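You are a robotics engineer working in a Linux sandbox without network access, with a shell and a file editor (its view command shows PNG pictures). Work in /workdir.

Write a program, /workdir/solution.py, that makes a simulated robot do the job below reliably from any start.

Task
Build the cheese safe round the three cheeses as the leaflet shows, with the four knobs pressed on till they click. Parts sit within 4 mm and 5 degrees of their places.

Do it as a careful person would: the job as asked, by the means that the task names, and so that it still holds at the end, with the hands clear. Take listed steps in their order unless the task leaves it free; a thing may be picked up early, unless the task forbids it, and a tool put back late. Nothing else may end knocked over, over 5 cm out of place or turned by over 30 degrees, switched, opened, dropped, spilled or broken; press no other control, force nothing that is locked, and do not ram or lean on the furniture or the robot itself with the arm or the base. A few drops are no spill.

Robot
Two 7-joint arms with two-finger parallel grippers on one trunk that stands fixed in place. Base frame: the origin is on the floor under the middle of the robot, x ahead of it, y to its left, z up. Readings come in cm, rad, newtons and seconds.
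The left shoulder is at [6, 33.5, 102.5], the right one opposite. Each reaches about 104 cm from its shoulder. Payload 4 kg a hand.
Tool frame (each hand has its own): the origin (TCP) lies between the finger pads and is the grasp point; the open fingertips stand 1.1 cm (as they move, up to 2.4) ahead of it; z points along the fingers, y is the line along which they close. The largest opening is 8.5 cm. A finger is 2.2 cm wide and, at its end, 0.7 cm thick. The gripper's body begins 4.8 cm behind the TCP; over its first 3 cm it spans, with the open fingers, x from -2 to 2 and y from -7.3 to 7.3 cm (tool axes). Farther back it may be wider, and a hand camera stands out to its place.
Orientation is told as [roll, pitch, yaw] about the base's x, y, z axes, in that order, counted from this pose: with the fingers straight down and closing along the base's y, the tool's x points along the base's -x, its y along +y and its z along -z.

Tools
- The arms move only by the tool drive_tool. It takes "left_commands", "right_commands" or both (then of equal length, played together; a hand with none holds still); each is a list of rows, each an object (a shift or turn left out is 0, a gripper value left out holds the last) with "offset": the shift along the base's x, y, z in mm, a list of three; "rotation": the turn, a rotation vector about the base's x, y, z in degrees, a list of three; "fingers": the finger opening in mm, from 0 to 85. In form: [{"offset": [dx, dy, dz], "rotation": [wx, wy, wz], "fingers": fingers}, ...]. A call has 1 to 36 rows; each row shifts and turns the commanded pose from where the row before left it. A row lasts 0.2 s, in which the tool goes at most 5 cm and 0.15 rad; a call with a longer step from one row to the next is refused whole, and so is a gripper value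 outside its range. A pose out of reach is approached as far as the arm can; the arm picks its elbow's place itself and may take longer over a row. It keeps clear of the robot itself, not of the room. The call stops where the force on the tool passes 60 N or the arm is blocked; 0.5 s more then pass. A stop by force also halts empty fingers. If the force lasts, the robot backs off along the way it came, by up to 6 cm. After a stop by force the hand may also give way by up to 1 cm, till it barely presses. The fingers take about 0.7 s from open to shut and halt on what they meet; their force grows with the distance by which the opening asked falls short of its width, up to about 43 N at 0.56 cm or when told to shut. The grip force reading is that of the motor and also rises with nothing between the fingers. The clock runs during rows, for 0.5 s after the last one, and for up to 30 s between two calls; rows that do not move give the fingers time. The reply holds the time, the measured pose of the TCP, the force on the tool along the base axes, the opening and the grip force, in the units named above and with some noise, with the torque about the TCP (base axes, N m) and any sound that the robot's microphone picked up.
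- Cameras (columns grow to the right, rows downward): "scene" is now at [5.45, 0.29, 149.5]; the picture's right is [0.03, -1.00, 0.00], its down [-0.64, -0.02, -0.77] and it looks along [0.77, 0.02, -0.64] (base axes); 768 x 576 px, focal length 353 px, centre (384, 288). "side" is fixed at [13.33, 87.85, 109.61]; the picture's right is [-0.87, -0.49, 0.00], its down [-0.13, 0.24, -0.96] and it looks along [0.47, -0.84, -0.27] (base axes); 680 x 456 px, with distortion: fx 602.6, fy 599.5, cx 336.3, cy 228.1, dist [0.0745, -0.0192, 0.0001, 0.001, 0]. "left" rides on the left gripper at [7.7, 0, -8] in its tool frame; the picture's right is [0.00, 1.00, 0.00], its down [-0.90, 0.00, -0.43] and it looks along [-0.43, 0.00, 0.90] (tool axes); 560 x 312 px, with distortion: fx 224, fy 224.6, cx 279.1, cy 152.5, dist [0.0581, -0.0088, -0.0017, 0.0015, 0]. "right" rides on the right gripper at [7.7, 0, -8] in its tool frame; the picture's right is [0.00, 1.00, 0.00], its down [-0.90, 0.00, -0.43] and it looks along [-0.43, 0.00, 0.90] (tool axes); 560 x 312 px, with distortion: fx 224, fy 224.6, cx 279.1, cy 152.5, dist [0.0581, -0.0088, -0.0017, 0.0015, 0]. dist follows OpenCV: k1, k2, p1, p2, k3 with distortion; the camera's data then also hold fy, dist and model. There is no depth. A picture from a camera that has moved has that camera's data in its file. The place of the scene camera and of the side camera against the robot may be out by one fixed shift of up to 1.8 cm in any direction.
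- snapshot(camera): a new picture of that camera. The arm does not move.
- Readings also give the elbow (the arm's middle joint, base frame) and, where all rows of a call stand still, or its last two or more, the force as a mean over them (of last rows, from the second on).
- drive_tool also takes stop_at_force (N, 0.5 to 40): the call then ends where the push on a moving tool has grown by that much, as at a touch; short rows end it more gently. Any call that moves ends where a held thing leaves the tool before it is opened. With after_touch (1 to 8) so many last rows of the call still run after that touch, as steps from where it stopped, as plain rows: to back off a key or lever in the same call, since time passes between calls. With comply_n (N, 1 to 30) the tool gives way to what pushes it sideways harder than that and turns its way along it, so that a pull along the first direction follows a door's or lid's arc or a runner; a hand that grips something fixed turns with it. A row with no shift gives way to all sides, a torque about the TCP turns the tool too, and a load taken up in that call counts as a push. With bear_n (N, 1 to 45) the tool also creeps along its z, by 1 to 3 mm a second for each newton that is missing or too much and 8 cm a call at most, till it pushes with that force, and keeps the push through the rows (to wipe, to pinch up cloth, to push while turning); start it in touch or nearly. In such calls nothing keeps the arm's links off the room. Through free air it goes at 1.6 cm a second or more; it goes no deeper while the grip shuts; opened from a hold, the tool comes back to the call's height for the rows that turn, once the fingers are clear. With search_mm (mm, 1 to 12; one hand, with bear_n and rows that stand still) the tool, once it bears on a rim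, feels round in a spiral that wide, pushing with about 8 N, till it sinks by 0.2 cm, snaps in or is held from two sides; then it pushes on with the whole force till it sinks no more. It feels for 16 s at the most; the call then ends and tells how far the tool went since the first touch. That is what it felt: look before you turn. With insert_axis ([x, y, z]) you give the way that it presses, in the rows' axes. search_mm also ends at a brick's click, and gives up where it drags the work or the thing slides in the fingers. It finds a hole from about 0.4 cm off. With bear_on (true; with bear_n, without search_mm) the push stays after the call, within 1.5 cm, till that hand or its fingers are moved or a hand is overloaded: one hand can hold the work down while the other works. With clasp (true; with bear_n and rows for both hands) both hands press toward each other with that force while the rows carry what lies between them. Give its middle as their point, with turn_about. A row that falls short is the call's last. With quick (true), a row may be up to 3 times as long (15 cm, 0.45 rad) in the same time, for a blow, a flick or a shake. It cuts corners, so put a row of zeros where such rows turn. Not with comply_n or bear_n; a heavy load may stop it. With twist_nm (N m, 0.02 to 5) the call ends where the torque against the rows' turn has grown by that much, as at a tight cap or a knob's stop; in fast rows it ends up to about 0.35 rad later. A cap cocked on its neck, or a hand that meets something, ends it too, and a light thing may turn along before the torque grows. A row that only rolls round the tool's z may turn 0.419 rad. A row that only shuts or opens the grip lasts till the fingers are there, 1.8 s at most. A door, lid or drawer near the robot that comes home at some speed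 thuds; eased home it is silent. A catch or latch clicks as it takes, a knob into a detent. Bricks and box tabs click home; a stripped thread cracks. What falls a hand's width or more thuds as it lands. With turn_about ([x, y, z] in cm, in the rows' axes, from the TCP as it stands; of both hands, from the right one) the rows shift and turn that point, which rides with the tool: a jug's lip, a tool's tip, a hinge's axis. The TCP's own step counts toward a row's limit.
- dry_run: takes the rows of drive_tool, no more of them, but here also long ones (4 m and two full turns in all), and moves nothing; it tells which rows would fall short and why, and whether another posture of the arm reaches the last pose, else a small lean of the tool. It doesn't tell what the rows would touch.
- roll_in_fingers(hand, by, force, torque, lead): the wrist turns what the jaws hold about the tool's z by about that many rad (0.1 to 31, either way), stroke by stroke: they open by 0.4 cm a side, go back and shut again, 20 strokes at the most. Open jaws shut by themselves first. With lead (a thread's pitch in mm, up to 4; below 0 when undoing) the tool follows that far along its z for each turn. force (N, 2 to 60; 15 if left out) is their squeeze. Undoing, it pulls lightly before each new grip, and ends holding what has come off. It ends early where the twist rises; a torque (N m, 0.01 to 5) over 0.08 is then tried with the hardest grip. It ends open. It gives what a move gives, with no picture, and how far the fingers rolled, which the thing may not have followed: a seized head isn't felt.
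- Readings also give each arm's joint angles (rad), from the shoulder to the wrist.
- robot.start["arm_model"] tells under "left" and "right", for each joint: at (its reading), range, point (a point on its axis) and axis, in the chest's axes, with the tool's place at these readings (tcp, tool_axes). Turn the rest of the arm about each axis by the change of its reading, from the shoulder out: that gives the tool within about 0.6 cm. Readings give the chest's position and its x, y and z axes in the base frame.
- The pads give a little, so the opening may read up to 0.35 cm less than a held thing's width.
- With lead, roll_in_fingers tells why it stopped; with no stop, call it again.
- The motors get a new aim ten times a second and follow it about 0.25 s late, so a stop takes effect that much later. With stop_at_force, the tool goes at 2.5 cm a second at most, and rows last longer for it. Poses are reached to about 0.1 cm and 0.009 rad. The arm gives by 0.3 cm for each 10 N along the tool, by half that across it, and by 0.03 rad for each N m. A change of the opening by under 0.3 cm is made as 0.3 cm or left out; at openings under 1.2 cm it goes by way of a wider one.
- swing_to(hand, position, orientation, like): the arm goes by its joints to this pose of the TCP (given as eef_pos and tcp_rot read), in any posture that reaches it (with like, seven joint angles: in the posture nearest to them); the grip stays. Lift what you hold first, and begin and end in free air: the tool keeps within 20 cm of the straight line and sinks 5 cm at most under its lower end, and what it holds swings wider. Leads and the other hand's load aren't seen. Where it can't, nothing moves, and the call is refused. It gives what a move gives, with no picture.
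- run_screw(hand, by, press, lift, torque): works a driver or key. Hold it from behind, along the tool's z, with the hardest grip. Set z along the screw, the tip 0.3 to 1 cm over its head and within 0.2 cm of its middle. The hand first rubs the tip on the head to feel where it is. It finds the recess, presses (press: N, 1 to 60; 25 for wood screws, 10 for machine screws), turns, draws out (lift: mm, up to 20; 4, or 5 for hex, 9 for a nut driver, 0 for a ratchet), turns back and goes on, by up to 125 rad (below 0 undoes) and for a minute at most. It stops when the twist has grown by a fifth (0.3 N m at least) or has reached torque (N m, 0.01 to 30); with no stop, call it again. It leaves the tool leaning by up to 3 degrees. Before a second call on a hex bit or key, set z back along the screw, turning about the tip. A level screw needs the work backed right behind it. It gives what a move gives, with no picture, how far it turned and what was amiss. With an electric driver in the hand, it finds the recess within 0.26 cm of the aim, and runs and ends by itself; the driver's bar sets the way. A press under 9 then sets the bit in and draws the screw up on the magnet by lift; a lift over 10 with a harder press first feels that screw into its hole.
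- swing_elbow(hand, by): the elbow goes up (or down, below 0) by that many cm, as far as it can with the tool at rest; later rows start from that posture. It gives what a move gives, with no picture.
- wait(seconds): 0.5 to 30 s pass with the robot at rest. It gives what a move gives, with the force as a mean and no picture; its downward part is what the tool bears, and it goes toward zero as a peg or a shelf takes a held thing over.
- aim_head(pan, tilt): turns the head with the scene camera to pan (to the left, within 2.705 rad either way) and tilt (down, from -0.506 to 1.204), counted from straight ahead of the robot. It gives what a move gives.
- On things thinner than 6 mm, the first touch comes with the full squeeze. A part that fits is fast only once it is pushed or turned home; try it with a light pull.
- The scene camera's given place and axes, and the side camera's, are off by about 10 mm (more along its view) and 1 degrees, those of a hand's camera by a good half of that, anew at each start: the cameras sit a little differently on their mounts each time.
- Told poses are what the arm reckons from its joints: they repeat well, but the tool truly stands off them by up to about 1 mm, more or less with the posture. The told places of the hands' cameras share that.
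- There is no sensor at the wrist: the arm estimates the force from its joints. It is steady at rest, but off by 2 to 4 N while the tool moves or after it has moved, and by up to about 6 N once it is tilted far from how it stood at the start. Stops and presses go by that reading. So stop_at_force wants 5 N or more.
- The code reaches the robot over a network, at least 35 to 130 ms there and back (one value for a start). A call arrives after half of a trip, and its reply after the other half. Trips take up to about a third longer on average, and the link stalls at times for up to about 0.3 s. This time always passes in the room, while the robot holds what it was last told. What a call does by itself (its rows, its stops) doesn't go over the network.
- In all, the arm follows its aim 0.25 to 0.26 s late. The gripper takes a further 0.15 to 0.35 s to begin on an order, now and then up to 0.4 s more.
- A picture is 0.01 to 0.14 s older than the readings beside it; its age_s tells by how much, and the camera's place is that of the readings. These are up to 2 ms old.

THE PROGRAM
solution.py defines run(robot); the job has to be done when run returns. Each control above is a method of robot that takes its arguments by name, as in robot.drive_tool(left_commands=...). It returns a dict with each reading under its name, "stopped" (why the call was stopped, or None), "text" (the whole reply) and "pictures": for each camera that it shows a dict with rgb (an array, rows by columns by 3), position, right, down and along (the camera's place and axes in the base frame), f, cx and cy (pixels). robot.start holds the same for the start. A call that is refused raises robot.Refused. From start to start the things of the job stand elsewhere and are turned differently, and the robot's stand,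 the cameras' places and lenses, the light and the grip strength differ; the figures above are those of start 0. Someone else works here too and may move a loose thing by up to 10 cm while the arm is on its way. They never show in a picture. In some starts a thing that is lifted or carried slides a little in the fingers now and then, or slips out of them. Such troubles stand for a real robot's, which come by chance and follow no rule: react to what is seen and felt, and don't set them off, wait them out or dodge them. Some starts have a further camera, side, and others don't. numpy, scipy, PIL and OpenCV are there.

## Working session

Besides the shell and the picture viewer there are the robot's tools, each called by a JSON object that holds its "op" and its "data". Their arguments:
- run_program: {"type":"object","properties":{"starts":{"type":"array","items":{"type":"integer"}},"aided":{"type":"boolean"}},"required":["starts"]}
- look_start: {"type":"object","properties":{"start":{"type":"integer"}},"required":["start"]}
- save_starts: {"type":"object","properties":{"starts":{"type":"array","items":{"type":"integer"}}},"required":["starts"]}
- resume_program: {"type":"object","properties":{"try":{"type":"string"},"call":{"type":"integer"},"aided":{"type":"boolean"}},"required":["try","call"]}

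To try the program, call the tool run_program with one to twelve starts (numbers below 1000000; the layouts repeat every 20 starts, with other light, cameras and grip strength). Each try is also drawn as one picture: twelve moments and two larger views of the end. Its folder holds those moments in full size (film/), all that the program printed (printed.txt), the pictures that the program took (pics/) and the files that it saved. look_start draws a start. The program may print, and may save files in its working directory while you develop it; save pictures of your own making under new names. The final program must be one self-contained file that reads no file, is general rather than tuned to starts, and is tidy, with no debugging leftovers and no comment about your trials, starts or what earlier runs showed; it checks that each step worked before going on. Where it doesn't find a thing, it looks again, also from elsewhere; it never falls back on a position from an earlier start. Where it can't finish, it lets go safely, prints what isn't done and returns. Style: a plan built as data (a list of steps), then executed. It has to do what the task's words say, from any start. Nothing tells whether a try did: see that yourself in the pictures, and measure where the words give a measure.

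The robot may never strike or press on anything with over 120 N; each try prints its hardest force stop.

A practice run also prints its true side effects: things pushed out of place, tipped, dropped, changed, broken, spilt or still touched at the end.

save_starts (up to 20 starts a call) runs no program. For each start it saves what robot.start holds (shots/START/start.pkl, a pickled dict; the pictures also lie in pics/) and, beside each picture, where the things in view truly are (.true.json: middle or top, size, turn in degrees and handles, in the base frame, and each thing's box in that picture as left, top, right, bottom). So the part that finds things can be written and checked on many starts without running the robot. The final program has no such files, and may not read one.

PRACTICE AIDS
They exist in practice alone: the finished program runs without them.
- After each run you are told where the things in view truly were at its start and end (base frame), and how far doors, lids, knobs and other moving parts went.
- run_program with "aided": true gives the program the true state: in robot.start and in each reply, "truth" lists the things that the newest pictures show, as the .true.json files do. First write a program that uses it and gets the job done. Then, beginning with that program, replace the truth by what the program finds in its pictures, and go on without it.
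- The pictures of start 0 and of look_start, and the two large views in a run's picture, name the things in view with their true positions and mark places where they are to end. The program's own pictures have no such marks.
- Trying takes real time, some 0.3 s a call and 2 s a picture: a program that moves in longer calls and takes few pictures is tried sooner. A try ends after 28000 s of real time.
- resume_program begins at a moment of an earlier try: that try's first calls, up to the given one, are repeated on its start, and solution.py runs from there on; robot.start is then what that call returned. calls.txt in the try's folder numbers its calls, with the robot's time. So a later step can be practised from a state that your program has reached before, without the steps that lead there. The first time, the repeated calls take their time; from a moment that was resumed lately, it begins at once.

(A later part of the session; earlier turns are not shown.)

```bash
cd /workdir/dev; cat src/d_vision.py src/e_arm.py
```

```text
# ---------------------------------------------------------------- seeing

EDGE_ERROR = 0.5    # pixels
FAINT_EDGE = 0.02   # change per pixel, as a share of the brightness
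BEARINGS = 12       # the edge directions that the search tells apart

# The bounds of log(red / green), log(green / blue) and log(brightness / that of the wood in view).
COLOURS = {"dark": ((-9, -9, -9), (9, 9, -0.7)),
           "oak": ((0.2, 0.33, -0.6), (0.45, 0.7, 0.3)),
           "walnut": ((0.19, 0.13, -2.6), (1.0, 0.9, -0.38)),
           "beech": ((0.08, 0.22, -0.7), (0.28, 0.55, 0.45)),
           "ivory": ((0.0, 0.04, 0.15), (0.13, 0.26, 1.0)),
           "green": ((-1.5, -0.1, -2.5), (-0.15, 1.5, 0.1)),
           "brass": ((0.0, 0.75, -1.3), (0.6, 9, 0.4)),
           "white": ((0.0, 0.0, 0.12), (0.12, 0.13, 1.0)),
           "cream": ((-0.03, 0.14, -0.03), (0.14, 0.42, 0.9)),
           "yellow": ((0.0, 0.55, -0.2), (0.36, 1.4, 0.7)),
           "wax": ((0.8, -9, -9), (9, 0.5, 0.0))}


def sample(image, pixels, outside=0):
    return cv2.remap(image, pixels.astype(np.float32), None, cv2.INTER_LINEAR, borderValue=(outside,) * 3)


def tones_of(image):
    """Each pixel in the terms of COLOURS."""
    smooth = cv2.GaussianBlur(image, (0, 0), 0.6) + 4
    red, green, blue = np.log(smooth).transpose(2, 0, 1)
    tones = np.dstack([red - green, green - blue, np.log(smooth.mean(2))])
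    wood = (tones[..., 0] > 0.08) & (tones[..., 1] > 0.28) & (tones[..., 2] > np.percentile(tones[..., 2], 30))
    tones[..., 2] -= min(np.median(tones[..., 2][wood]) if wood.any() else 5.0, 5.2)
    return tones


def edginess_of(image):
    """For each direction and pixel, how clearly an edge runs there, from 0 to 1."""
    smooth = cv2.GaussianBlur(image, (0, 0), 0.7)
    faint = 1.5 * FAINT_EDGE * (np.linalg.norm(cv2.blur(smooth, (5, 5)), axis=2) + 60)
    dx, dy = (cv2.Sobel(smooth, -1, k, 1 - k, scale=1 / 8) for k in (1, 0))
    xx, xy, yy = (cv2.GaussianBlur((a * b).sum(2), (0, 0), 0.8) for a, b in ((dx, dx), (dx, dy), (dy, dy)))
    angles = np.arange(BEARINGS, dtype=np.float32)[:, None, None] * 2 * np.pi / BEARINGS
    return np.maximum((xx - yy) * np.cos(angles) + 2 * xy * np.sin(angles), 0) / (xx + yy + faint ** 2)


class View:
    """One picture and its camera. `blockers` are the (shape, pose) pairs that may hide things.

    Without a calibrated mount the view is rough: things may seem to stand higher or lower than they do.
    """

    def __init__(self, picture, mount=None, fingers=()):
        self.image = picture["rgb"].astype(np.float32)
        self.size = np.array(self.image.shape[1::-1])
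        self.told = shift(*picture["position"])
        self.told[:3, :3] = np.array([picture["right"], picture["down"], picture["along"]]).T
        self.rough = mount is None
        self.camera = self.told if self.rough else self.told @ mount
        self.focal = np.array([picture["f"], picture.get("fy", picture["f"])])
        self.centre = np.array([picture["cx"], picture["cy"]])
        self.distortion = picture.get("dist", np.zeros(5))
        self.fingers = self.blockers = list(fingers)
        self.tones, self.edginess = tones_of(self.image), edginess_of(self.image)

    @property
    def eye(self):
        return self.camera[:3, 3]

    def among(self, blockers):
        """The same view, with more things in it that may hide a shape."""
        view = copy.copy(self)
        view.blockers = self.blockers + list(blockers)
        return view

    def from_hand(self):
        """The same view in the frame of the tool that carries the camera."""
        view, (fingers, tool) = copy.copy(self), self.fingers[0]
        view.camera = inverse(tool) @ self.camera
        view.fingers = view.blockers = [(fingers, np.eye(4))]
        return view

    def project(self, points, camera=None):
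        camera = self.camera if camera is None else camera
        local = (points - camera[:3, 3]) @ camera[:3, :3]
        depth = np.maximum(local[..., 2], 1e-3)
        x, y = local[..., 0] / depth, local[..., 1] / depth
        k1, k2, p1, p2, _ = self.distortion
        r2 = np.minimum(x * x + y * y, 3.0)
        swell = 1 + r2 * (k1 + k2 * r2)
        return np.stack([x * swell + 2 * p1 * x * y + p2 * (r2 + 2 * x * x),
                         y * swell + 2 * p2 * x * y + p1 * (r2 + 2 * y * y)], -1) * self.focal + self.centre

    def unhidden(self, shape, pose, points):
        """Which of a shape's own points neither it nor anything else hides."""
        clear = ~shape.hides(apply(inverse(pose), self.eye), points, -0.02)
        for other, place in self.blockers:
            local = inverse(place)
            clear &= ~other.hides(apply(local, self.eye), apply(local @ pose, points), 0.12)
        return clear

    def edges(self, shape, pose):
        """The visible edge points of a shape, their pixels and the normals there."""
        points, directions = shape.edges(apply(inverse(pose), self.eye))
        pixels = self.project(apply(pose, points))
        run = self.project(apply(pose, points + 0.05 * directions)) - pixels
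        keep = self.unhidden(shape, pose, points) & ((pixels > 3) & (pixels < self.size - 4)).all(1)
        return points[keep], pixels[keep], unit(run[keep]) @ np.array([[0, 1.0], [-1, 0]])

    def likeness(self, colour, points):
        """How well the picture has this colour at these points, from 0 to 1."""
        tones = sample(self.tones, self.project(points), outside=99)
        low, high = COLOURS[colour]
        beyond = (tones - np.clip(tones, low, high)) / (0.05, 0.07, 0.15)
        likeness = np.exp(-0.5 * (beyond ** 2).sum(-1))
        for shape, pose in self.fingers:
            alike, local = likeness > 0.05, inverse(pose)
            likeness[alike] *= ~shape.hides(apply(local, self.eye), apply(local, points[alike]), 0)
        return likeness


class Marks:
    """Where the edges of a shape were found in a view, within `reach` pixels of a pose."""

    def __init__(self, view, shape, pose, reach):
        self.view = view
        self.points, pixels, self.normals = view.edges(shape, pose)
        self.tried = len(pixels)
        offsets, found = self.trace(pixels, reach) if self.tried else (np.zeros(0), np.zeros(0, bool))
        self.places = ((pixels * self.normals).sum(1) + offsets)[found]
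        self.points, self.normals = self.points[found], self.normals[found]

    def trace(self, pixels, reach):
        steps = np.arange(-reach - 1.5, reach + 1.6, 0.5)
        across = pixels[:, None] + steps[:, None] * self.normals[:, None]
        sideways = self.normals[:, None, ::-1] * (1, -1)
        colours = sum(sample(self.view.image, across + k * sideways) for k in (-1, 0, 1)) / 3
        slope = np.linalg.norm(colours[:, 4:] - colours[:, :-4], axis=2) / 2
        before, here, after = slope[:, :-2], slope[:, 1:-1], slope[:, 2:]
        steps = steps[3:-3]
        peaks = np.where((here >= before) & (here > after), here, 0)
        best = (peaks * np.exp(-(steps / reach) ** 2)).argmax(1)
        before, here, after, peak = (a[np.arange(len(best)), best] for a in (before, here, after, peaks))
        between = 0.25 * (before - after) / np.minimum(before - 2 * here + after, -1e-6)
        brightness = np.linalg.norm(colours, axis=2).mean(1) + 60
        return steps[best] + np.clip(between, -0.5, 0.5), peak > FAINT_EDGE * brightness

    def errors(self, pose, camera=None):
        pixels = self.view.project(apply(pose, self.points), camera)
        return ((pixels * self.normals).sum(1) - self.places) / EDGE_ERROR


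@dataclass
class Sighting:
    pose: np.ndarray
    support: float      # the share of the expected edges that were found


def best(sightings):
    return max(sightings, key=lambda seen: seen.support)


def fit(views, shape, pose, spread, pivot=None, reaches=(4, 3, 2, 2)):
    """Moves a shape onto the edges in the views, by about `spread` in the pivot's frame."""
    pivot = pose if pivot is None else pivot
    local = inverse(pivot) @ pose
    total = np.zeros(6)
    for reach in reaches:
        marks = [Marks(view, shape, pivot @ nudge(total) @ local, reach) for view in views]
        errors = lambda six: np.concatenate([m.errors(pivot @ nudge(six) @ local) for m in marks])
        if sum(len(m.places) for m in marks) < 8:
            return Sighting(pose, 0.0)
        total = solve(errors, spread, start=total)
    support = np.exp(-errors(total) ** 2 / 4).sum() / sum(m.tried for m in marks)
    return Sighting(pivot @ nudge(total) @ local, support)


def best_fit(views, shape, poses, spread, pivot=None):
    """Fits from each pose, then from beside the best so far, which may have caught on the wrong edges."""
    seen = best(fit(views, shape, pose, spread, pivot) for pose in poses)
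    for axis, sign in itertools.product((5, 0, 1, 2), (0.6, -0.6)):
        if spread[axis] > 0.15:
            about = seen.pose if pivot is None else pivot
            beside = about @ nudge(sign * np.eye(6)[axis] * spread) @ inverse(about) @ seen.pose
            other = fit(views, shape, beside, spread, pivot)
            seen = other if other.support > seen.support + 0.01 else seen
    return seen


def colour_match(view, shape, pose):
    def share(colour, points, present):
        likeness = view.likeness(colour, apply(pose, points)[None]).mean()
        return likeness if present else 1 - 0.5 * likeness

    telltales = [0.5 + 0.5 * share(*patch) for patch in shape.telltales if view.unhidden(shape, pose, patch[1]).all()]
    return np.prod([share(*patch) for patch in shape.patches]) ** (1 / len(shape.patches)) * np.prod(telltales)


def in_frame(view, shape, pose):
    """The share of a shape's edges that lies inside the picture."""
    pixels = view.project(apply(pose, shape.edges(apply(inverse(pose), view.eye))[0]))
    return ((pixels > 3) & (pixels < view.size - 4)).all(1).mean()


def search(view, shape, centre, radius, attitudes, count):
    """The likeliest rough poses of a shape that rests in one of the attitudes near the centre."""
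    distance = np.linalg.norm(view.eye - centre)
    step = 1.5 * distance / view.focal[0]
    inner = int(radius / step)
    rim = int(max(np.linalg.norm(points, axis=1).max() for _, points, _ in shape.patches) / step) + 1
    ticks = np.arange(-inner - rim, inner + rim + 1) * step
    grid = np.dstack(np.meshgrid(ticks, ticks, 0, indexing="ij")) + centre

    @cache
    def plan(colour, height):
        return view.likeness(colour, grid + (0, 0, height))

    span, found = 2 * inner + 1, []
    for attitude in attitudes:
        colours = 1
        for colour, points, present in shape.patches:
            share = 0
            for x, y, z in apply(attitude, points):
                i, j = rim + round(x / step), rim + round(y / step)
                share += plan(colour, round(z, 1))[i:i + span, j:j + span] / len(points)
            colours *= np.maximum(share if present else 1 - 0.5 * share, 0) ** (1 / len(shape.patches))
        likely = colours > max(0.5, 0.7 * colours.max())
        places, colours = grid[rim:-rim, rim:-rim][likely], colours[likely]
        tiles = np.round((places - centre)[:, :2] / (0.25 * distance)) @ (1, 1000)
        for tile in np.unique(tiles):
            here = places[tiles == tile]
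            scores = edge_match(view, shape, attitude, here) * colours[tiles == tile]
            found += [(scores[k], shift(*here[k]) @ attitude) for k in peaks(scores, here, count)]
    poses = []
    for score, pose in sorted(found, key=lambda entry: -entry[0]):
        if score > 0.1 and all(apart(pose, p) > 1 or np.trace(pose.T[:3, :3] @ p[:3, :3]) < 2.99 for p in poses):
            poses.append(pose)
            if len(poses) == count:
                break
    return poses


def edge_match(view, shape, attitude, places):
    """How well a shape's edges lie on the picture's, at each of some places near each other."""
    points, _, normals = view.edges(shape, shift(*places.mean(0)) @ attitude)
    if len(points) < 8:
        return np.zeros(len(places))
    some = slice(None, None, len(points) // 70 + 1)
    pixels = view.project(places[:, None] + apply(attitude, points[some]))
    column, row = np.clip(pixels.round().astype(int), 0, view.size - 1).transpose(2, 0, 1)
    bearing = np.round(np.arctan2(normals[some, 1], normals[some, 0]) / np.pi * BEARINGS).astype(int) % BEARINGS
    return view.edginess[bearing, row, column].mean(1)


def peaks(scores, places, count):
    scores = scores.copy()
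    while count and scores.max() > 0:
        best = scores.argmax()
        scores[np.linalg.norm(places - places[best], axis=1) < 1] = 0
        count -= 1
        yield best


def overlaps(shape, pose, others):
    """Whether a shape would stand in the place of one of the other (shape, pose) pairs."""
    points = apply(pose, np.concatenate([points for _, points, present in shape.patches if present]))
    return any(other.holds(apply(inverse(place), points), 0.35) for other, place in others)


def judge(view, kind, pose):
    """Fits a part that stands about there, and scores it by its edges and colours."""
    shape = kind.shape
    seen = fit([view], shape, pose, kind.doubt, shift(*apply(pose, shape.patches[0][1]).mean(0)), (3, 2, 2))
    seen.support *= np.sqrt(colour_match(view, shape, seen.pose)) * min(1, in_frame(view, shape, seen.pose) / 0.85)
    return seen


def detect(view, kind, centre, radius, count=1, guesses=(), attitudes=None):
    """Searches, fits and ranks: the best distinct sightings of a kind of part."""
    attitudes = attitudes or kind.attitudes()
    poses = [*guesses, *search(view, kind.shape, np.asarray(centre, float), radius, attitudes, 8 * count + 12)]
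    distinct = []
    for seen in sorted((judge(view, kind, pose) for pose in poses), key=lambda s: -s.support):
        if len(distinct) < count and not overlaps(kind.shape, seen.pose, [(kind.shape, s.pose) for s in distinct]):
            beside = [at_level(kind.handle(seen.pose), centre[2]) @ shift(*way)
                      for way in np.r_[circle(0.3, count=4), circle(0.7, count=4)]]
            distinct.append(best([seen] + [judge(view, kind, pose) for pose in beside]))
    return distinct


def calibrate(views, shape, poses):
    """How a hand's camera truly sits on its mount, and the pose of the level shape that the views show."""
    marks = [Marks(view, shape, pose, 2) for view, pose in zip(views, poses)]
    guess = shift(*np.mean([pose[:2, 3] for pose in poses], 0), TABLE) @ turn(z=yaw_of(poses[0]))

    def errors(x):
        return np.concatenate([m.errors(shift(*x[12 + 3 * k:15 + 3 * k]) @ guess @ nudge(x[6:12]),
                                        m.view.told @ nudge(x[:6])) for k, m in enumerate(marks)])

    spread = np.array([0.6, 0.6, 1.2] + [0.7] * 3 + [2, 2, 0.05, 0, 0, 3] + [0.025] * (3 * len(views)))
    x = solve(errors, spread, start=solve(lambda x: errors(x) / 30, spread * 30), rounds=8)
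    return nudge(x[:6]), guess @ nudge(x[6:12]), abs(x[12:]).max()


# ---------------------------------------------------------------- moving

DOWN = turn(x=180)          # fingers down, with the hand's camera on the far side
TOLD_ZERO = turn(y=180)     # the tool's axes where its orientation reads zero
HOME_JOINTS = [0, 0.3, 0, 1.5, 0, 1.35, 0]
WIDE = 8.5
LEG = 9                     # rows between two looks at the elbow


class Trouble(Exception):
    """Something did not work, and may be tried again."""


def hand_pose(position, heading=0.0, lean=0.0):
    """Fingers down, the camera toward the heading, and the camera's side raised by the lean."""
    return shift(*position) @ turn(z=heading) @ turn(y=-lean) @ DOWN


def heading_of(pose):
    return yaw_of(pose @ DOWN)


class Link:
    """The robot and its newest readings."""

    def __init__(self, robot):
        self.robot, self.readings = robot, robot.start
        self.clicks = 0

    def call(self, tool, **arguments):
        try:
            self.readings = getattr(self.robot, tool)(**arguments)
        except self.robot.Refused as refusal:
            raise Trouble(f"{tool} was refused: {refusal}")
        self.clicks += any(sound in str(self.readings.get("heard")) for sound in ("snap", "click"))
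        return self.readings

    def picture(self, camera):
        self.call("wait", seconds=0.5)
        return self.robot.snapshot(camera=camera)["pictures"][camera]


class Arm:
    def __init__(self, link, side):
        self.link, self.side = link, side
        self.outward = 1 if side == "left" else -1
        self.mount = None       # how its camera truly sits, once that is measured
        self.grip = None        # the opening and the force with which the fingers took what they hold
        model = link.robot.start["arm_model"][side]
        shoulder, elbow, wrist = np.array(model["point"])[[1, 3, 5]]
        self.shoulder = shoulder + link.readings["chest position"]
        self.upper, self.fore = np.linalg.norm(elbow - shoulder), np.linalg.norm(wrist - elbow)
        self.tool_length = np.linalg.norm(model["tcp"] - wrist)
        self.home = hand_pose(self.shoulder + (32, 8.5 * self.outward, 5.5))

    def reading(self, name):
        return self.link.readings[f"{self.side}_{name}"]

    @property
    def pose(self):
        pose = shift(*self.reading("eef_pos"))
        pose[:3, :3] = Rotation.from_euler("xyz", self.reading("tcp_rot")).as_matrix()
        return pose @ TOLD_ZERO

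    def posture(self, pose):
        """The wrist and the elbow at its highest, counted from the shoulder, with the tool at this pose."""
        wrist = pose[:3, 3] - self.tool_length * pose[:3, 2] - self.shoulder
        span = np.linalg.norm(wrist)
        to_elbow = min(self.upper, (span ** 2 + self.upper ** 2 - self.fore ** 2) / (2 * span))
        upward = unit(np.cross(wrist, np.cross((0, 0, 1), wrist)))
        return wrist, to_elbow * unit(wrist) + np.sqrt(self.upper ** 2 - to_elbow ** 2) * upward

    def slack(self, pose):
        """How far inside the arm's limits a pose lies, in about cm; below 0 it is out of reach."""
        wrist, elbow = self.posture(pose)
        span = np.linalg.norm(wrist)
        stretch = min(self.upper + self.fore - 1.3 - span, span - 26.5)
        if stretch < 0:
            return stretch
        bend = np.degrees(np.arccos(np.clip(unit(wrist - elbow) @ pose[:3, 2], -1, 1)))
        twist = heading_of(pose) - np.degrees(np.arctan2(wrist[1], wrist[0]))
        return min(stretch, (114 - bend) / 4, (bend - 10) / 4, (155 - abs(twist)) / 8, (170 - abs(heading_of(pose))) / 8)

    def sticks_out(self, pose):
        """How far the wrist stands out to the side, where a wall may be, beyond both the tool and a safe span."""
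        wrist = self.posture(pose)[0]
        return self.outward * wrist[1] - max(20, self.outward * (pose[1, 3] - self.shoulder[1]) + 1)

    def within_reach(self, pose):
        """The pose, drawn level toward the middle of the arm's range as far as it has to be."""
        way = (pose[:3, 3] - self.shoulder) * (1, 1, 0)
        inward = -unit(way) * np.sign(np.linalg.norm(way) - 45)
        tries = [shift(*inward * 0.5 * k) @ pose for k in range(50)]
        return next((p for p in tries if self.slack(p) >= 0), pose)

    def drive(self, rows, **options):
        """Runs the rows, and tells why they were stopped, if they were."""
        for first in range(0, len(rows), 36):
            reply = self.link.call("drive_tool", **{f"{self.side}_commands": rows[first:first + 36]}, **options)
            self.check_grip()
            if reply["stopped"]:
                return reply["stopped"]
        return None

    def check_grip(self):
        """A light grip's force is noisy, so only several low readings count as a loss."""
        if not self.grip:
            return
        width, force = self.grip
        for _ in range(4):
            if self.reading("width") > width - 0.3 and self.reading("grip_force") > 0.25 * force:
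                return
            self.link.call("wait", seconds=0.5)
        self.grip = None
        raise Trouble(f"the {self.side} hand lost its part")

    def rows(self, start, goal, pace):
        """A straight line on which the camera never swings round past the robot's side."""
        swing = heading_of(goal) - heading_of(start)
        tilt = rotation_vector(turn(z=-swing) @ goal @ inverse(start))
        way = goal[:3, 3] - start[:3, 3]
        count = int(max(np.linalg.norm(way) / pace, (abs(swing) + np.linalg.norm(tilt)) / min(8, 5 * pace))) + 1
        turns = [turn(z=swing * k / count) @ turn(*tilt * k / count) for k in range(count + 1)]
        return [{"offset": list(10 * way / count), "rotation": list(rotation_vector(b @ a.T))}
                for a, b in zip(turns, turns[1:])]

    def follow(self, goals, pace=4.0, **options):
        path = [self.pose, *goals]
        return self.drive([row for a, b in zip(path, path[1:]) for row in self.rows(a, b, pace)], **options)

    def go(self, goal, pace=4.0):
        """A straight move through free air. A stop for a part that is in fact still held doesn't end it."""
        for _ in range(10):
            rows = self.rows(self.pose, goal, pace)
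            stopped = self.drive(rows[:LEG])
            if stopped and "held thing" not in stopped:
                break
            if pace > 2:
                self.raise_elbow()
            if not stopped and len(rows) <= LEG:
                break
        miss = np.linalg.norm((goal - self.pose)[:3, 3])
        if stopped or miss > 1.2:
            raise Trouble(f"the {self.side} arm fell {miss:.1f} cm short ({stopped or 'out of reach'})")

    def raise_elbow(self):
        """Left to itself, the elbow drifts out to the side, where a wall may be."""
        off = self.posture(self.pose)[1] + self.shoulder - self.reading("elbow")
        if np.linalg.norm(off) > 10 and off[2] > 1:
            self.link.call("swing_elbow", hand=self.side, by=float(off[2]))

    def rise(self, height):
        """Straight up to the height, from whatever pose."""
        way = height - self.pose[2, 3]
        if way > 0:
            count = int(way / 3) + 1
            self.drive([{"offset": [0, 0, 10 * way / count]}] * count)

    def untwist(self):
        """An upper arm that has passed the upright may leave the shoulder turned round, with no room to move."""
        if abs(np.array(self.reading("joint angles"))[[0, 2]]).max() > 1.9:
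            self.swing_home()

    def travel(self, goal, height):
        """Up to the height, across and down."""
        self.untwist()
        start = self.pose
        if apart(start, goal) > 1.5 or abs(heading_of(goal) - heading_of(start)) > 8:
            if start[2, 3] < height - 0.3:
                self.go(self.within_reach(at_level(start, height)))
            if goal[2, 3] < height - 0.3:
                self.go(self.within_reach(at_level(goal, height)))
        self.go(goal)

    def settle(self, goal, point, tolerance=0.035):
        """Works off what friction in the joints leaves, till a point of the tool's is over its place."""
        for attempt in range(7):
            error = apply(goal, point) - apply(self.pose, point)
            tilt = rotation_vector(goal @ inverse(self.pose))
            if np.linalg.norm(error[:2]) < tolerance * (1 + attempt / 6) and np.linalg.norm(tilt) < 0.6:
                return
            tilt *= np.linalg.norm(tilt) > 0.3 and attempt < 3 or np.linalg.norm(tilt) >= 0.6
            error -= np.cross(np.radians(tilt), self.pose[:3, :3] @ point)
            self.drive([{"offset": list(10 * (0.9 if attempt == 0 else 0.6) * error), "rotation": list(0.8 * tilt)}])

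    def feel(self, goals, force=8.0, pace=0.15):
        """Creeps through the goals, and tells whether something stopped the tool."""
        return bool(self.follow(goals, pace, stop_at_force=force))

    def sink(self, goal, pace, force=8.0):
        """Feels its way down, on past stops that prove to be nothing, and tells how far it fell short."""
        for _ in range(3):
            before = self.pose[2, 3]
            if not self.feel([goal], force, pace) or self.pose[2, 3] < goal[2, 3] + 0.3 or before - self.pose[2, 3] < 0.1:
                break
        return self.pose[2, 3] - goal[2, 3]

    def fingers(self, opening):
        self.grip = None
        self.drive([{"fingers": 10 * float(np.clip(opening, 0, WIDE))}])

    def squeeze(self, opening):
        """Closes to the opening, and tells the mean force of the grip."""
        self.fingers(opening)
        return np.mean([self.link.call("wait", seconds=0.5)[f"{self.side}_grip_force"] for _ in range(3)])

    def take(self, width, give):
        """Shuts the fingers on something of about this width, and tells whether it is there."""
        force = self.squeeze(0)
        if abs(self.reading("width") - width) < give:
            self.grip = self.reading("width"), force
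        return bool(self.grip)

    def take_softly(self, width, enough):
        """Closes a hair farther each time till the pads press hard enough; jaws that stall would bite."""
        opening = width - 0.075
        for attempt in range(20):
            force = self.squeeze(opening)
            if force > enough * (1 - 0.02 * attempt):
                self.grip = self.reading("width"), force
                break
            self.fingers(width + 0.7)
            opening -= 0.01 if force > 0.25 else 0.02
        return bool(self.grip)

    def swing_home(self):
        self.rise(self.home[2, 3] - 3)
        self.link.call("swing_to", hand=self.side, position=list(self.home[:3, 3]), like=HOME_JOINTS,
                       orientation=list(Rotation.from_matrix((self.home @ TOLD_ZERO)[:3, :3]).as_euler("xyz")))

    def looking_at(self, point, heading, lean, distance):
        """The pose that shows a point in the middle of the picture, under the fingertips."""
        pose = hand_pose(point, heading, lean)
        return self.within_reach(pose @ shift(*-(np.array([7.7, 0, -8]) + distance * unit(np.array([-0.33, 0, 1])))))

    def view(self):
        picture = self.link.picture(self.side)
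        self.check_grip()
        return View(picture, self.mount, [(finger_shape(self.reading("width")), self.pose)])
```

```bash
cd /workdir/dev; sed -n 1,400p src/f_job.py
```

```text
# ---------------------------------------------------------------- keeping track of things

CLEAR = TABLE + 17.5        # nothing of the job stands higher
SAFE_SEEN = 0.55            # the support that the safe needs, as many straight edges resemble it


def aligned(pose, like, period):
    """Of the poses that look the same, the one turned most nearly like another."""
    off = yaw_of(pose) - yaw_of(like)
    return pose @ turn(z=(wrap(off, period) if period else 0) - off)


def shows_hole(view, place):
    """Whether a knob that stands about there has a dark hole in its top."""
    pose = fit([view], UPTURNED_KNOB.shape, place, UPTURNED_KNOB.doubt).pose
    top = at_height(np.r_[[(0, 0)], circle(0.8, count=8)], KNOB.shape.height)
    middle, *rim = sample(view.tones, view.project(apply(pose, top))[None])[0, :, 2]
    return middle < np.median(rim) - 0.55


def attitude_of(views, place):
    """Which way up a knob is, and its sighting. It may roll a little from one view to the next."""
    disc = np.concatenate([circle(radius, count=int(30 * radius)) for radius in np.arange(0.1, 2, 0.2)])
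    points = apply(place, at_height(disc, 1))
    brass = np.mean([view.likeness("brass", points[None])[0] for view in views], 0)
    place = shift(*np.average(points, 0, brass ** 4 + 1e-6)[:2], place[2, 3])
    upturned = np.mean([shows_hole(view, place) for view in views]) > 0.5
    options = [(kind, [fit([view], kind.shape, place @ attitude, kind.doubt * (1, 1, 0, 1, 1, 0.5)) for view in views])
               for kind in ([UPTURNED_KNOB] if upturned else [KNOB, LYING_KNOB]) for attitude in kind.attitudes()]
    kind, sightings = max(options, key=lambda option: sum(seen.support for seen in option[1]))
    return kind, best_fit(views, kind.shape, [best(sightings).pose], kind.doubt * (1, 1, 2, 1, 1, 1))


@dataclass(eq=False)
class Part:
    kind: Kind
    pose: np.ndarray        # in the base frame while it is loose, in the floor's once it is built in
    ground: float = TRAY    # the height of what it stands on while it is loose
    barred: tuple = ()      # headings at which the fingers met something beside it
    unsure: bool = False    # whether it may be lying otherwise than its kind says


class Workplace:
    """The arms, and what their cameras have shown of the safe and the parts."""

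    def __init__(self, robot):
        self.link = Link(robot)
        self.arms = {side: Arm(self.link, side) for side in ("left", "right")}
        self.floor = self.rack = None
        self.loose = []
        self.built = {}         # by the name of the seat
        self.knob_fell = False
        self.rounds = 0         # of looking, so that each is from other sides than the last

    def bodies(self, without=()):
        """The (shape, pose) pairs of all known parts but the floor."""
        return ([(p.kind.shape, p.pose) for p in self.loose if p not in without] +
                [(p.kind.shape, self.floor @ p.pose) for p in self.built.values() if p not in without])

    def missing(self, kind):
        return kind.count - sum(p.kind.name == kind.name for p in [*self.loose, *self.built.values()])

    def is_free(self, tool, opening, margin, without=()):
        """Whether the hand can be there without meeting a part, the rack or the table."""
        points = apply(tool, hand_points(opening))
        obstacles = self.bodies(without) + [(RACK, self.rack)] * (self.rack is not None and RACK not in without)
        return points[:, 2].min() > TABLE + 0.1 and not any(
            shape.holds(apply(inverse(pose), points[points[:, 2] < pose[2, 3] + shape.height + 1]), margin)
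            for shape, pose in obstacles if apart(pose, tool) < 30)

    def use(self, side):
        """Sends the other arm home, out of the way."""
        for arm in self.arms.values():
            if arm.side != side and apart(arm.pose, arm.home) > 2:
                arm.travel(arm.home, CLEAR + 5)
        return self.arms.get(side)

    # ---- in one view

    def see_part(self, view, part):
        """A close search for a part, round where it is thought to be."""
        guess = at_level(part.kind.handle(part.pose), part.ground)
        attitudes = [turn(z=yaw_of(guess))] if part.kind.fallen else None
        found = detect(view, part.kind, guess[:3, 3], 1.8, 1, part.kind.around(guess), attitudes)
        return [Sighting(aligned(seen.pose, guess, part.kind.period), seen.support)
                for seen in found if seen.support > part.kind.evidence]

    def recognise(self, view, kind, centre, radius):
        """Sightings of parts of a kind near the centre, other than the known ones."""
        view = view.among(self.bodies())
        return [seen for rough in detect(view, kind, (*centre[:2], TRAY), radius, kind.count) if rough.support > 0.3
                for seen in self.see_part(view, Part(kind, rough.pose))]

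    def safe_in(self, view):
        """The shape of the safe's frame, and the view with all else that may hide it."""
        frame = [p for p in self.built.values() if p.kind in (POST, ROOF)]
        shape = Assembly([(FLOOR.shape, np.eye(4))] + [(p.kind.shape, p.pose) for p in frame])
        return shape, view.among(self.bodies(frame))

    def true_camera(self, view):
        """A view's camera, turned so that it shows the safe where that is known to stand."""
        shape, view = self.safe_in(view)
        seen = best_fit([view], shape, [self.floor], [0.03, 0.03, 0.1, 0.4, 0.4, 0.4], view.camera)
        return self.floor @ inverse(seen.pose) @ view.camera if seen.support > SAFE_SEEN else view.camera

    def see_safe(self, view, radius=0.0):
        """Brings the floor's pose up to date from a view, and returns the sighting if there is one."""
        shape, view = self.safe_in(view)
        starts = [self.floor]
        for height in (0, -1.3, 1.3) if view.rough else (0,) if radius else ():
            starts += search(view, shape, self.floor[:3, 3] + (0, 0, height), radius,
                             FLOOR.attitudes(yaw_of(self.floor)), 5)
        seen = best_fit([view], shape, starts, [0.4, 0.4, 0.8 if view.rough else 0.03, 0, 0, 1.5])
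        if seen.support > (SEEN if view.rough else SAFE_SEEN):
            self.floor = at_level(seen.pose, TABLE)
            return seen
        return None

    def note_rack(self):
        """The rack lies under the row of posts, with the panes behind it."""
        posts = np.array([p.pose[:2, 3] for p in self.loose if p.kind is POST])
        panes = np.array([p.pose[:2, 3] for p in self.loose if p.kind is PANEL])
        across = np.linalg.svd(posts - posts.mean(0))[2][1]
        back = across * np.sign(across @ (panes.mean(0) - posts.mean(0)))
        self.rack = shift(*posts.mean(0), TRAY) @ turn(z=np.degrees(np.arctan2(back[1], back[0])))

    def see_rack(self, view):
        """Brings the pose of the rack, which may slide with its tray, up to date from a view."""
        starts = [self.rack] + search(view, RACK, self.rack[:3, 3], 2.5, [turn(z=yaw_of(self.rack))], 3)
        seen = best_fit([view], RACK, starts, [0.4, 0.4, 0, 0, 0, 1.5])
        if seen.support > SAFE_SEEN:
            self.rack = seen.pose

    def hints(self, kinds):
        """The (kind, sighting) pairs in which the head's camera sees parts of these kinds, the likeliest first."""
        view = View(self.link.picture("scene"))
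        found = [(kind, seen) for kind in kinds
                 for seen in detect(view, kind, (60, 0, TABLE if kind is FLOOR else TRAY), 60, kind.count + 1)]
        return [(kind, seen) for kind, seen in sorted(found, key=lambda hint: -hint[1].support) if seen.support > 0.3]

    def room_in_front(self):
        """How far the head's camera sees bare table in front of the floor."""
        self.use(None)
        view = View(self.link.picture("scene"))
        found = detect(view, FLOOR, self.floor[:3, 3], 5)
        if not found:
            raise Trouble("the head's camera does not show the floor")
        ways = np.arange(1.5, 25, 0.5)
        strips = np.dstack(np.meshgrid(-9.5 - ways, np.linspace(-10, 10, 11), 0, indexing="ij"))
        tones = sample(view.tones, view.project(apply(aligned(found[0].pose, self.floor, FLOOR.period), strips)))
        warmth, light = tones[..., :2].sum(2), tones[..., 2] - np.median(tones[:4, :, 2])
        other = (warmth < 0.12) | (light < -0.6) | (warmth < np.median(warmth[:4]) - 0.14) & (light < -0.15)
        return min(ways[other.any(1)], default=ways[-1])

    # ---- from several sides

    def views_of(self, arm, point, distance, lowest=CLEAR + 2, lean=10):
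        """Views of a point from above, from several sides in turn."""
        self.rounds += 1
        for heading in np.array([-75, 0, 70]) + 15 * np.sin(2.0 * self.rounds):
            pose = arm.looking_at(point, heading * arm.outward, lean, distance)
            pose = at_level(pose, max(pose[2, 3], lowest if self.is_free(pose, WIDE, 2) else CLEAR + 2))
            if arm.slack(pose) >= 0:
                arm.travel(pose, CLEAR + 3)
                yield arm.view()

    def lookouts(self, arm, places):
        """Views of the places from high up, then of the rest of the table."""
        sweep = [shift(x, arm.outward * y, TABLE) for y in (5, 35) for x in (42, 62)]
        visited = []
        for place in itertools.chain(places, sweep):
            if all(apart(place, other) > 6 for other in visited):
                visited.append(place)
                for view in self.views_of(arm, (*place[:2, 3], max(place[2, 3], TRAY + 3)), 31):
                    yield view, place

    def find_floor(self):
        self.use(None)
        places = [seen.pose for _, seen in self.hints([FLOOR])] if self.floor is None else [self.floor]
        for view, place in self.lookouts(self.arms["right"], places):
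            known, self.floor = self.floor, shift(*place[:3, 3]) if self.floor is None else self.floor
            if self.see_safe(view, 20):
                return
            self.floor = known
        raise Trouble("the floor was not found")

    def calibrate_camera(self, side):
        arm = self.use(side)
        views, poses = [], []
        for heading, lean in ((-100, 0), (-50, 20), (0, 0), (10, 30), (60, -10), (110, 10)):
            middle = apply(self.floor, (0, 0, FLOOR_HEIGHT))
            arm.travel(arm.looking_at(middle, -heading * arm.outward, lean, 23), CLEAR + 1)
            view = arm.view()
            seen = self.see_safe(view, 12)
            if not seen:
                continue
            if apart(shift(*middle), self.floor) > 3:
                views, poses = [], []
            views.append(view)
            poses.append(fit([view], FLOOR.shape, seen.pose, [1, 1, 1, 1, 1, 2]).pose)
        if len(views) < 4:
            raise Trouble("the floor was not seen from enough sides")
        mount, floor, unexplained = calibrate(views, FLOOR.shape, poses)
        if unexplained > 0.15:
            raise Trouble("the views of the floor disagree")
        arm.mount, self.floor = mount, at_level(floor, TABLE)

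    def agreement(self, views, kind, pose):
        """How well the two best views bear out a sighting; 0 unless both do."""
        guess = at_level(kind.handle(pose), TRAY)
        again = [judge(view.among(self.bodies()), kind, guess) for view in views]
        supports = sorted(seen.support for seen in again if apart(kind.handle(seen.pose), guess) < 0.9)[-2:]
        return sum(supports) if len(supports) == 2 and supports[0] > kind.evidence else 0

    def unclaimed(self, kind, pose):
        """Whether a sighting could be of a part that is still missing."""
        return self.missing(kind) and not overlaps(kind.shape, pose, self.bodies())

    def follow_up(self, leads):
        """The places of the (kind, sighting) pairs that still need a look, the likeliest first, as the list grows."""
        followed = []
        for _ in range(8):
            fresh = [(kind, seen) for kind, seen in leads if self.unclaimed(kind, seen.pose)
                     and all(apart(seen.pose, other) > 6 for other in followed)]
            if fresh:
                kind, seen = max(fresh, key=lambda lead: lead[1].support)
                followed.append(seen.pose)
                yield kind.handle(seen.pose)

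    def take_stock(self, side, places=()):
        """Finds all loose parts of one hand's afresh."""
        self.use(None)
        self.loose = [p for p in self.loose if p.kind.hand != side]
        kinds = [kind for kind in PARTS if kind.hand == side and self.missing(kind)]
        leads = [(kind, seen) for kind, seen in self.hints(kinds) if apart(seen.pose, self.floor) > 14]
        near = [seen.pose[:3, 3] for _, seen in leads if apart(seen.pose, leads[0][1].pose) < 28]
        middle = [shift(*(np.min(near, 0) + np.max(near, 0)) / 2)] if near else []
        views, rough = [], len(leads)
        for view, place in self.lookouts(self.arms[side], itertools.chain(places, middle, self.follow_up(leads))):
            views.append(view)
            for kind in filter(self.missing, kinds):
                leads += [(kind, seen) for seen in self.recognise(view, kind, place[:3, 3], 24)]
                ranked = [Sighting(seen.pose, self.agreement(views[-3:], kind, seen.pose))
                          for other, seen in leads[rough:] if other is kind and self.unclaimed(kind, seen.pose)]
                for seen in sorted(ranked, key=lambda s: -s.support):
                    if seen.support and self.unclaimed(kind, seen.pose):
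                        self.loose.append(Part(kind, seen.pose, unsure=kind is KNOB and self.knob_fell))
            if not any(self.missing(kind) for kind in kinds):
                return
        raise Trouble("not found: " + ", ".join(kind.name for kind in kinds if self.missing(kind)))

    def survey(self, knob):
        """Finds out from close by which way up a knob has come to rest. One that isn't there is forgotten."""
        arm, place = self.use(KNOB.hand), shift(*knob.pose[:2, 3], knob.ground)
        arm.fingers(WIDE)
        views = [view.among(self.bodies([knob])) for view in self.views_of(arm, apply(place, (0, 0, 1)), 17, TRAY, -15)]
        self.loose.remove(knob)
        kind, seen = attitude_of(views, place)
        if seen.support > SEEN:
            self.loose.append(Part(kind, seen.pose, knob.ground))


# ---------------------------------------------------------------- building

TIP_UP = 72     # a fallen knob that is turned so far settles on its next face


@dataclass
class Grasp:
    name: str               # of the seat that the part is taken for
    part: Part
    grip: np.ndarray        # the tool in the part's frame
    seat: np.ndarray        # where the part is to go, in the floor's frame
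    purpose: str = "seat"   # or for a knob, which then goes to a free place first: "tip up" or "move"
    pitch: float = 0.0      # how far the hand leans off a thin part's plane to reach it
    cost: float = 0.0
    in_hand: np.ndarray = None  # the part in the tool's frame, once it is held
    as_taken: np.ndarray = None

    @property
    def kind(self):
        return self.part.kind

    @property
    def tool(self):
        """The tool as it takes the part, which it draws upright."""
        return self.kind.handle(self.part.pose) @ turn(y=self.pitch) @ shift(z=-self.kind.hold) @ self.grip

    @property
    def pads(self):
        """The middle of the pads' hold, in the tool's frame."""
        return shift(z=pad_reach(self.kind.width) - self.kind.bite)

    def seen_in(self, views):
        """The held part's pose in the tool's frame, as the hand's own views show it; it may have slid."""
        kind, turns = self.kind, self.kind.period > 0
        down = -views[-1].fingers[0][1][2, :3]
        drops = (0,) if kind.soft else np.arange(0, kind.reach_over - 0.3, 0.35)
        slid = [shift(*drop * down) @ shift(way) @ self.as_taken for drop in drops for way in (0, 0.4, -0.4, 0.8, -0.8)]
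        spread = [0.2, 0.04, 0 if kind.soft else 0.12, 0.3, 1.0 * turns, 0.3 * turns]
        views = [view.from_hand() for view in views]
        still, *others = [fit(views, kind.shape, pose, spread, self.pads) for pose in [self.in_hand] + slid]
        seen = best(others) if best(others).support > still.support + 0.05 else still
        if np.linalg.norm((seen.pose - self.as_taken)[:3, 3]) > 2:     # held by its very top, it may lean
            seen = best_fit(views, kind.shape, [seen.pose], [0.2, 0.1, 0.12, 4, 4, 1], self.pads)
        return seen.pose if seen.support > 0.3 else self.in_hand

    def seen_from_side(self, view, tool):
        """The same for a pane, from a view of its face. It may also have swung when a corner of it caught.

        What is within the error of the other arm's camera does not count as a change.
        """
        pads, pane = tool @ self.pads, tool @ self.in_hand
        starts = [pads @ turn(y=angle) @ shift(way) @ inverse(pads) @ shift(z=-drop) @ pane
                  for angle in range(-40, 41, 5) for way in (0, 1.2, -1.2) for drop in (0, 0.7)]
        seen = best_fit([view], self.kind.face, starts, [0.8, 0.05, 0.6, 0, 3, 0], pads)
        if seen.support < SEEN:
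            return self.in_hand
        change = inverse(pads) @ seen.pose @ inverse(pane) @ pads
        along_it, down, swing = change[0, 3], change[2, 3], rotation_vector(change)[1]
        change = shift(along_it * (abs(along_it) > 0.4), 0, down * (abs(down) > 0.3))
        change = change @ turn(y=swing * (abs(swing) > 1.5))
        return self.pads @ change @ inverse(self.pads) @ self.in_hand

    def has_moved_to(self, in_hand):
        return np.linalg.norm((in_hand - self.in_hand)[:3, 3]) > 0.35


class Job(Workplace):
    def __init__(self, robot):
        super().__init__(robot)
        self.held = None        # a grasp
        self.vacant = {}        # by name of a kind: where the first part of it was taken from
        self.clicks_before = 0  # as the newest part came to the safe

    def get_ready(self):
        for arm in sorted(self.arms.values(), key=lambda arm: -arm.outward * arm.pose[1, 3]):
            arm.swing_home()
            arm.fingers(WIDE)
        self.link.call("aim_head", pan=0.0, tilt=0.95)

    # ---- bringing the floor within reach

    def is_handy(self, floor, most_lean):
        """Whether the arms reach every seat on a floor that stands there."""
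        def reaches(kind, seat, grip):
            low, arm = floor @ seat @ grip, self.arms[kind.hand]
            return min(arm.slack(low), arm.slack(at_level(low, CLEAR - 1.5 + grip[2, 3]))) >= 1

        return all(any(reaches(kind, seat, kind.grip(heading, lean))
                       for lean in LEANS if lean <= most_lean for heading in kind.headings)
                   for kind, seat in SEATS.values())

    def draw_floor_near(self):
        """Slides the bare floor toward the robot as long as the arms can't work over it and there is room."""
        for _ in range(4):
            if self.built or self.is_handy(self.floor, 20):
                return
            ways = np.arange(0, self.room_in_front() - 2, 0.5)
            if len(ways) < 3:
                return
            self.pull_floor(next((way for way in ways if self.is_handy(self.floor @ shift(-way), 15)), ways[-1]))

    def pull_floor(self, way):
        """Pulls with two fingertips behind the floor, if it is still there, and looks where it has got to."""
        arm, start = self.arms["right"], self.floor
        tips = [start @ hand_pose((11.9, 0, 1.3), 0, lean) @ shift(z=-pad_reach(WIDE)) for lean in range(15, 50, 5)]
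        behind = next((pose for pose in tips if arm.slack(shift(z=4) @ pose) > 0), tips[-1])
        arm.fingers(WIDE)
        arm.travel(shift(z=4) @ behind, CLEAR)
        if not arm.feel([behind], 12, 0.5):
            arm.feel([start @ shift(-way - 1.5) @ inverse(start) @ behind], 25, 0.5)
        arm.go(start @ shift(0.6, 0, 4) @ inverse(start) @ arm.pose)
        self.floor = start @ shift(-way)
        arm.travel(arm.looking_at(self.floor[:3, 3], 0, 10, 28), CLEAR)
        if not self.see_safe(arm.view(), 12):
            self.find_floor()

    # ---- taking a part

    def carry_height(self, grip):
        """The least height of the tool at which a part clears all others."""
        tallest = max([TABLE + 15] + [pose[2, 3] + shape.height for shape, pose in self.bodies()])
        return tallest + 0.8 + grip[2, 3]

    def reach(self, grasp, leaving):
        """The arm's slack on the way down to where a grasp leaves its part."""
        arm = self.arms[grasp.kind.hand]
        return min(arm.slack(leaving), arm.slack(at_level(leaving, max(leaving[2, 3], self.carry_height(grasp.grip)))))

    def workable(self, ideas):
        """Of some grasps, those that the arm reaches at both ends without meeting anything, the best first.

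        Only to move a knob may the fingers come to rest on the rack.
        """
        options = []
        for grasp in ideas:
            part, kind, arm = grasp.part, grasp.kind, self.arms[grasp.kind.hand]
            taking, leaving = grasp.tool, self.floor @ grasp.seat @ grasp.grip
```

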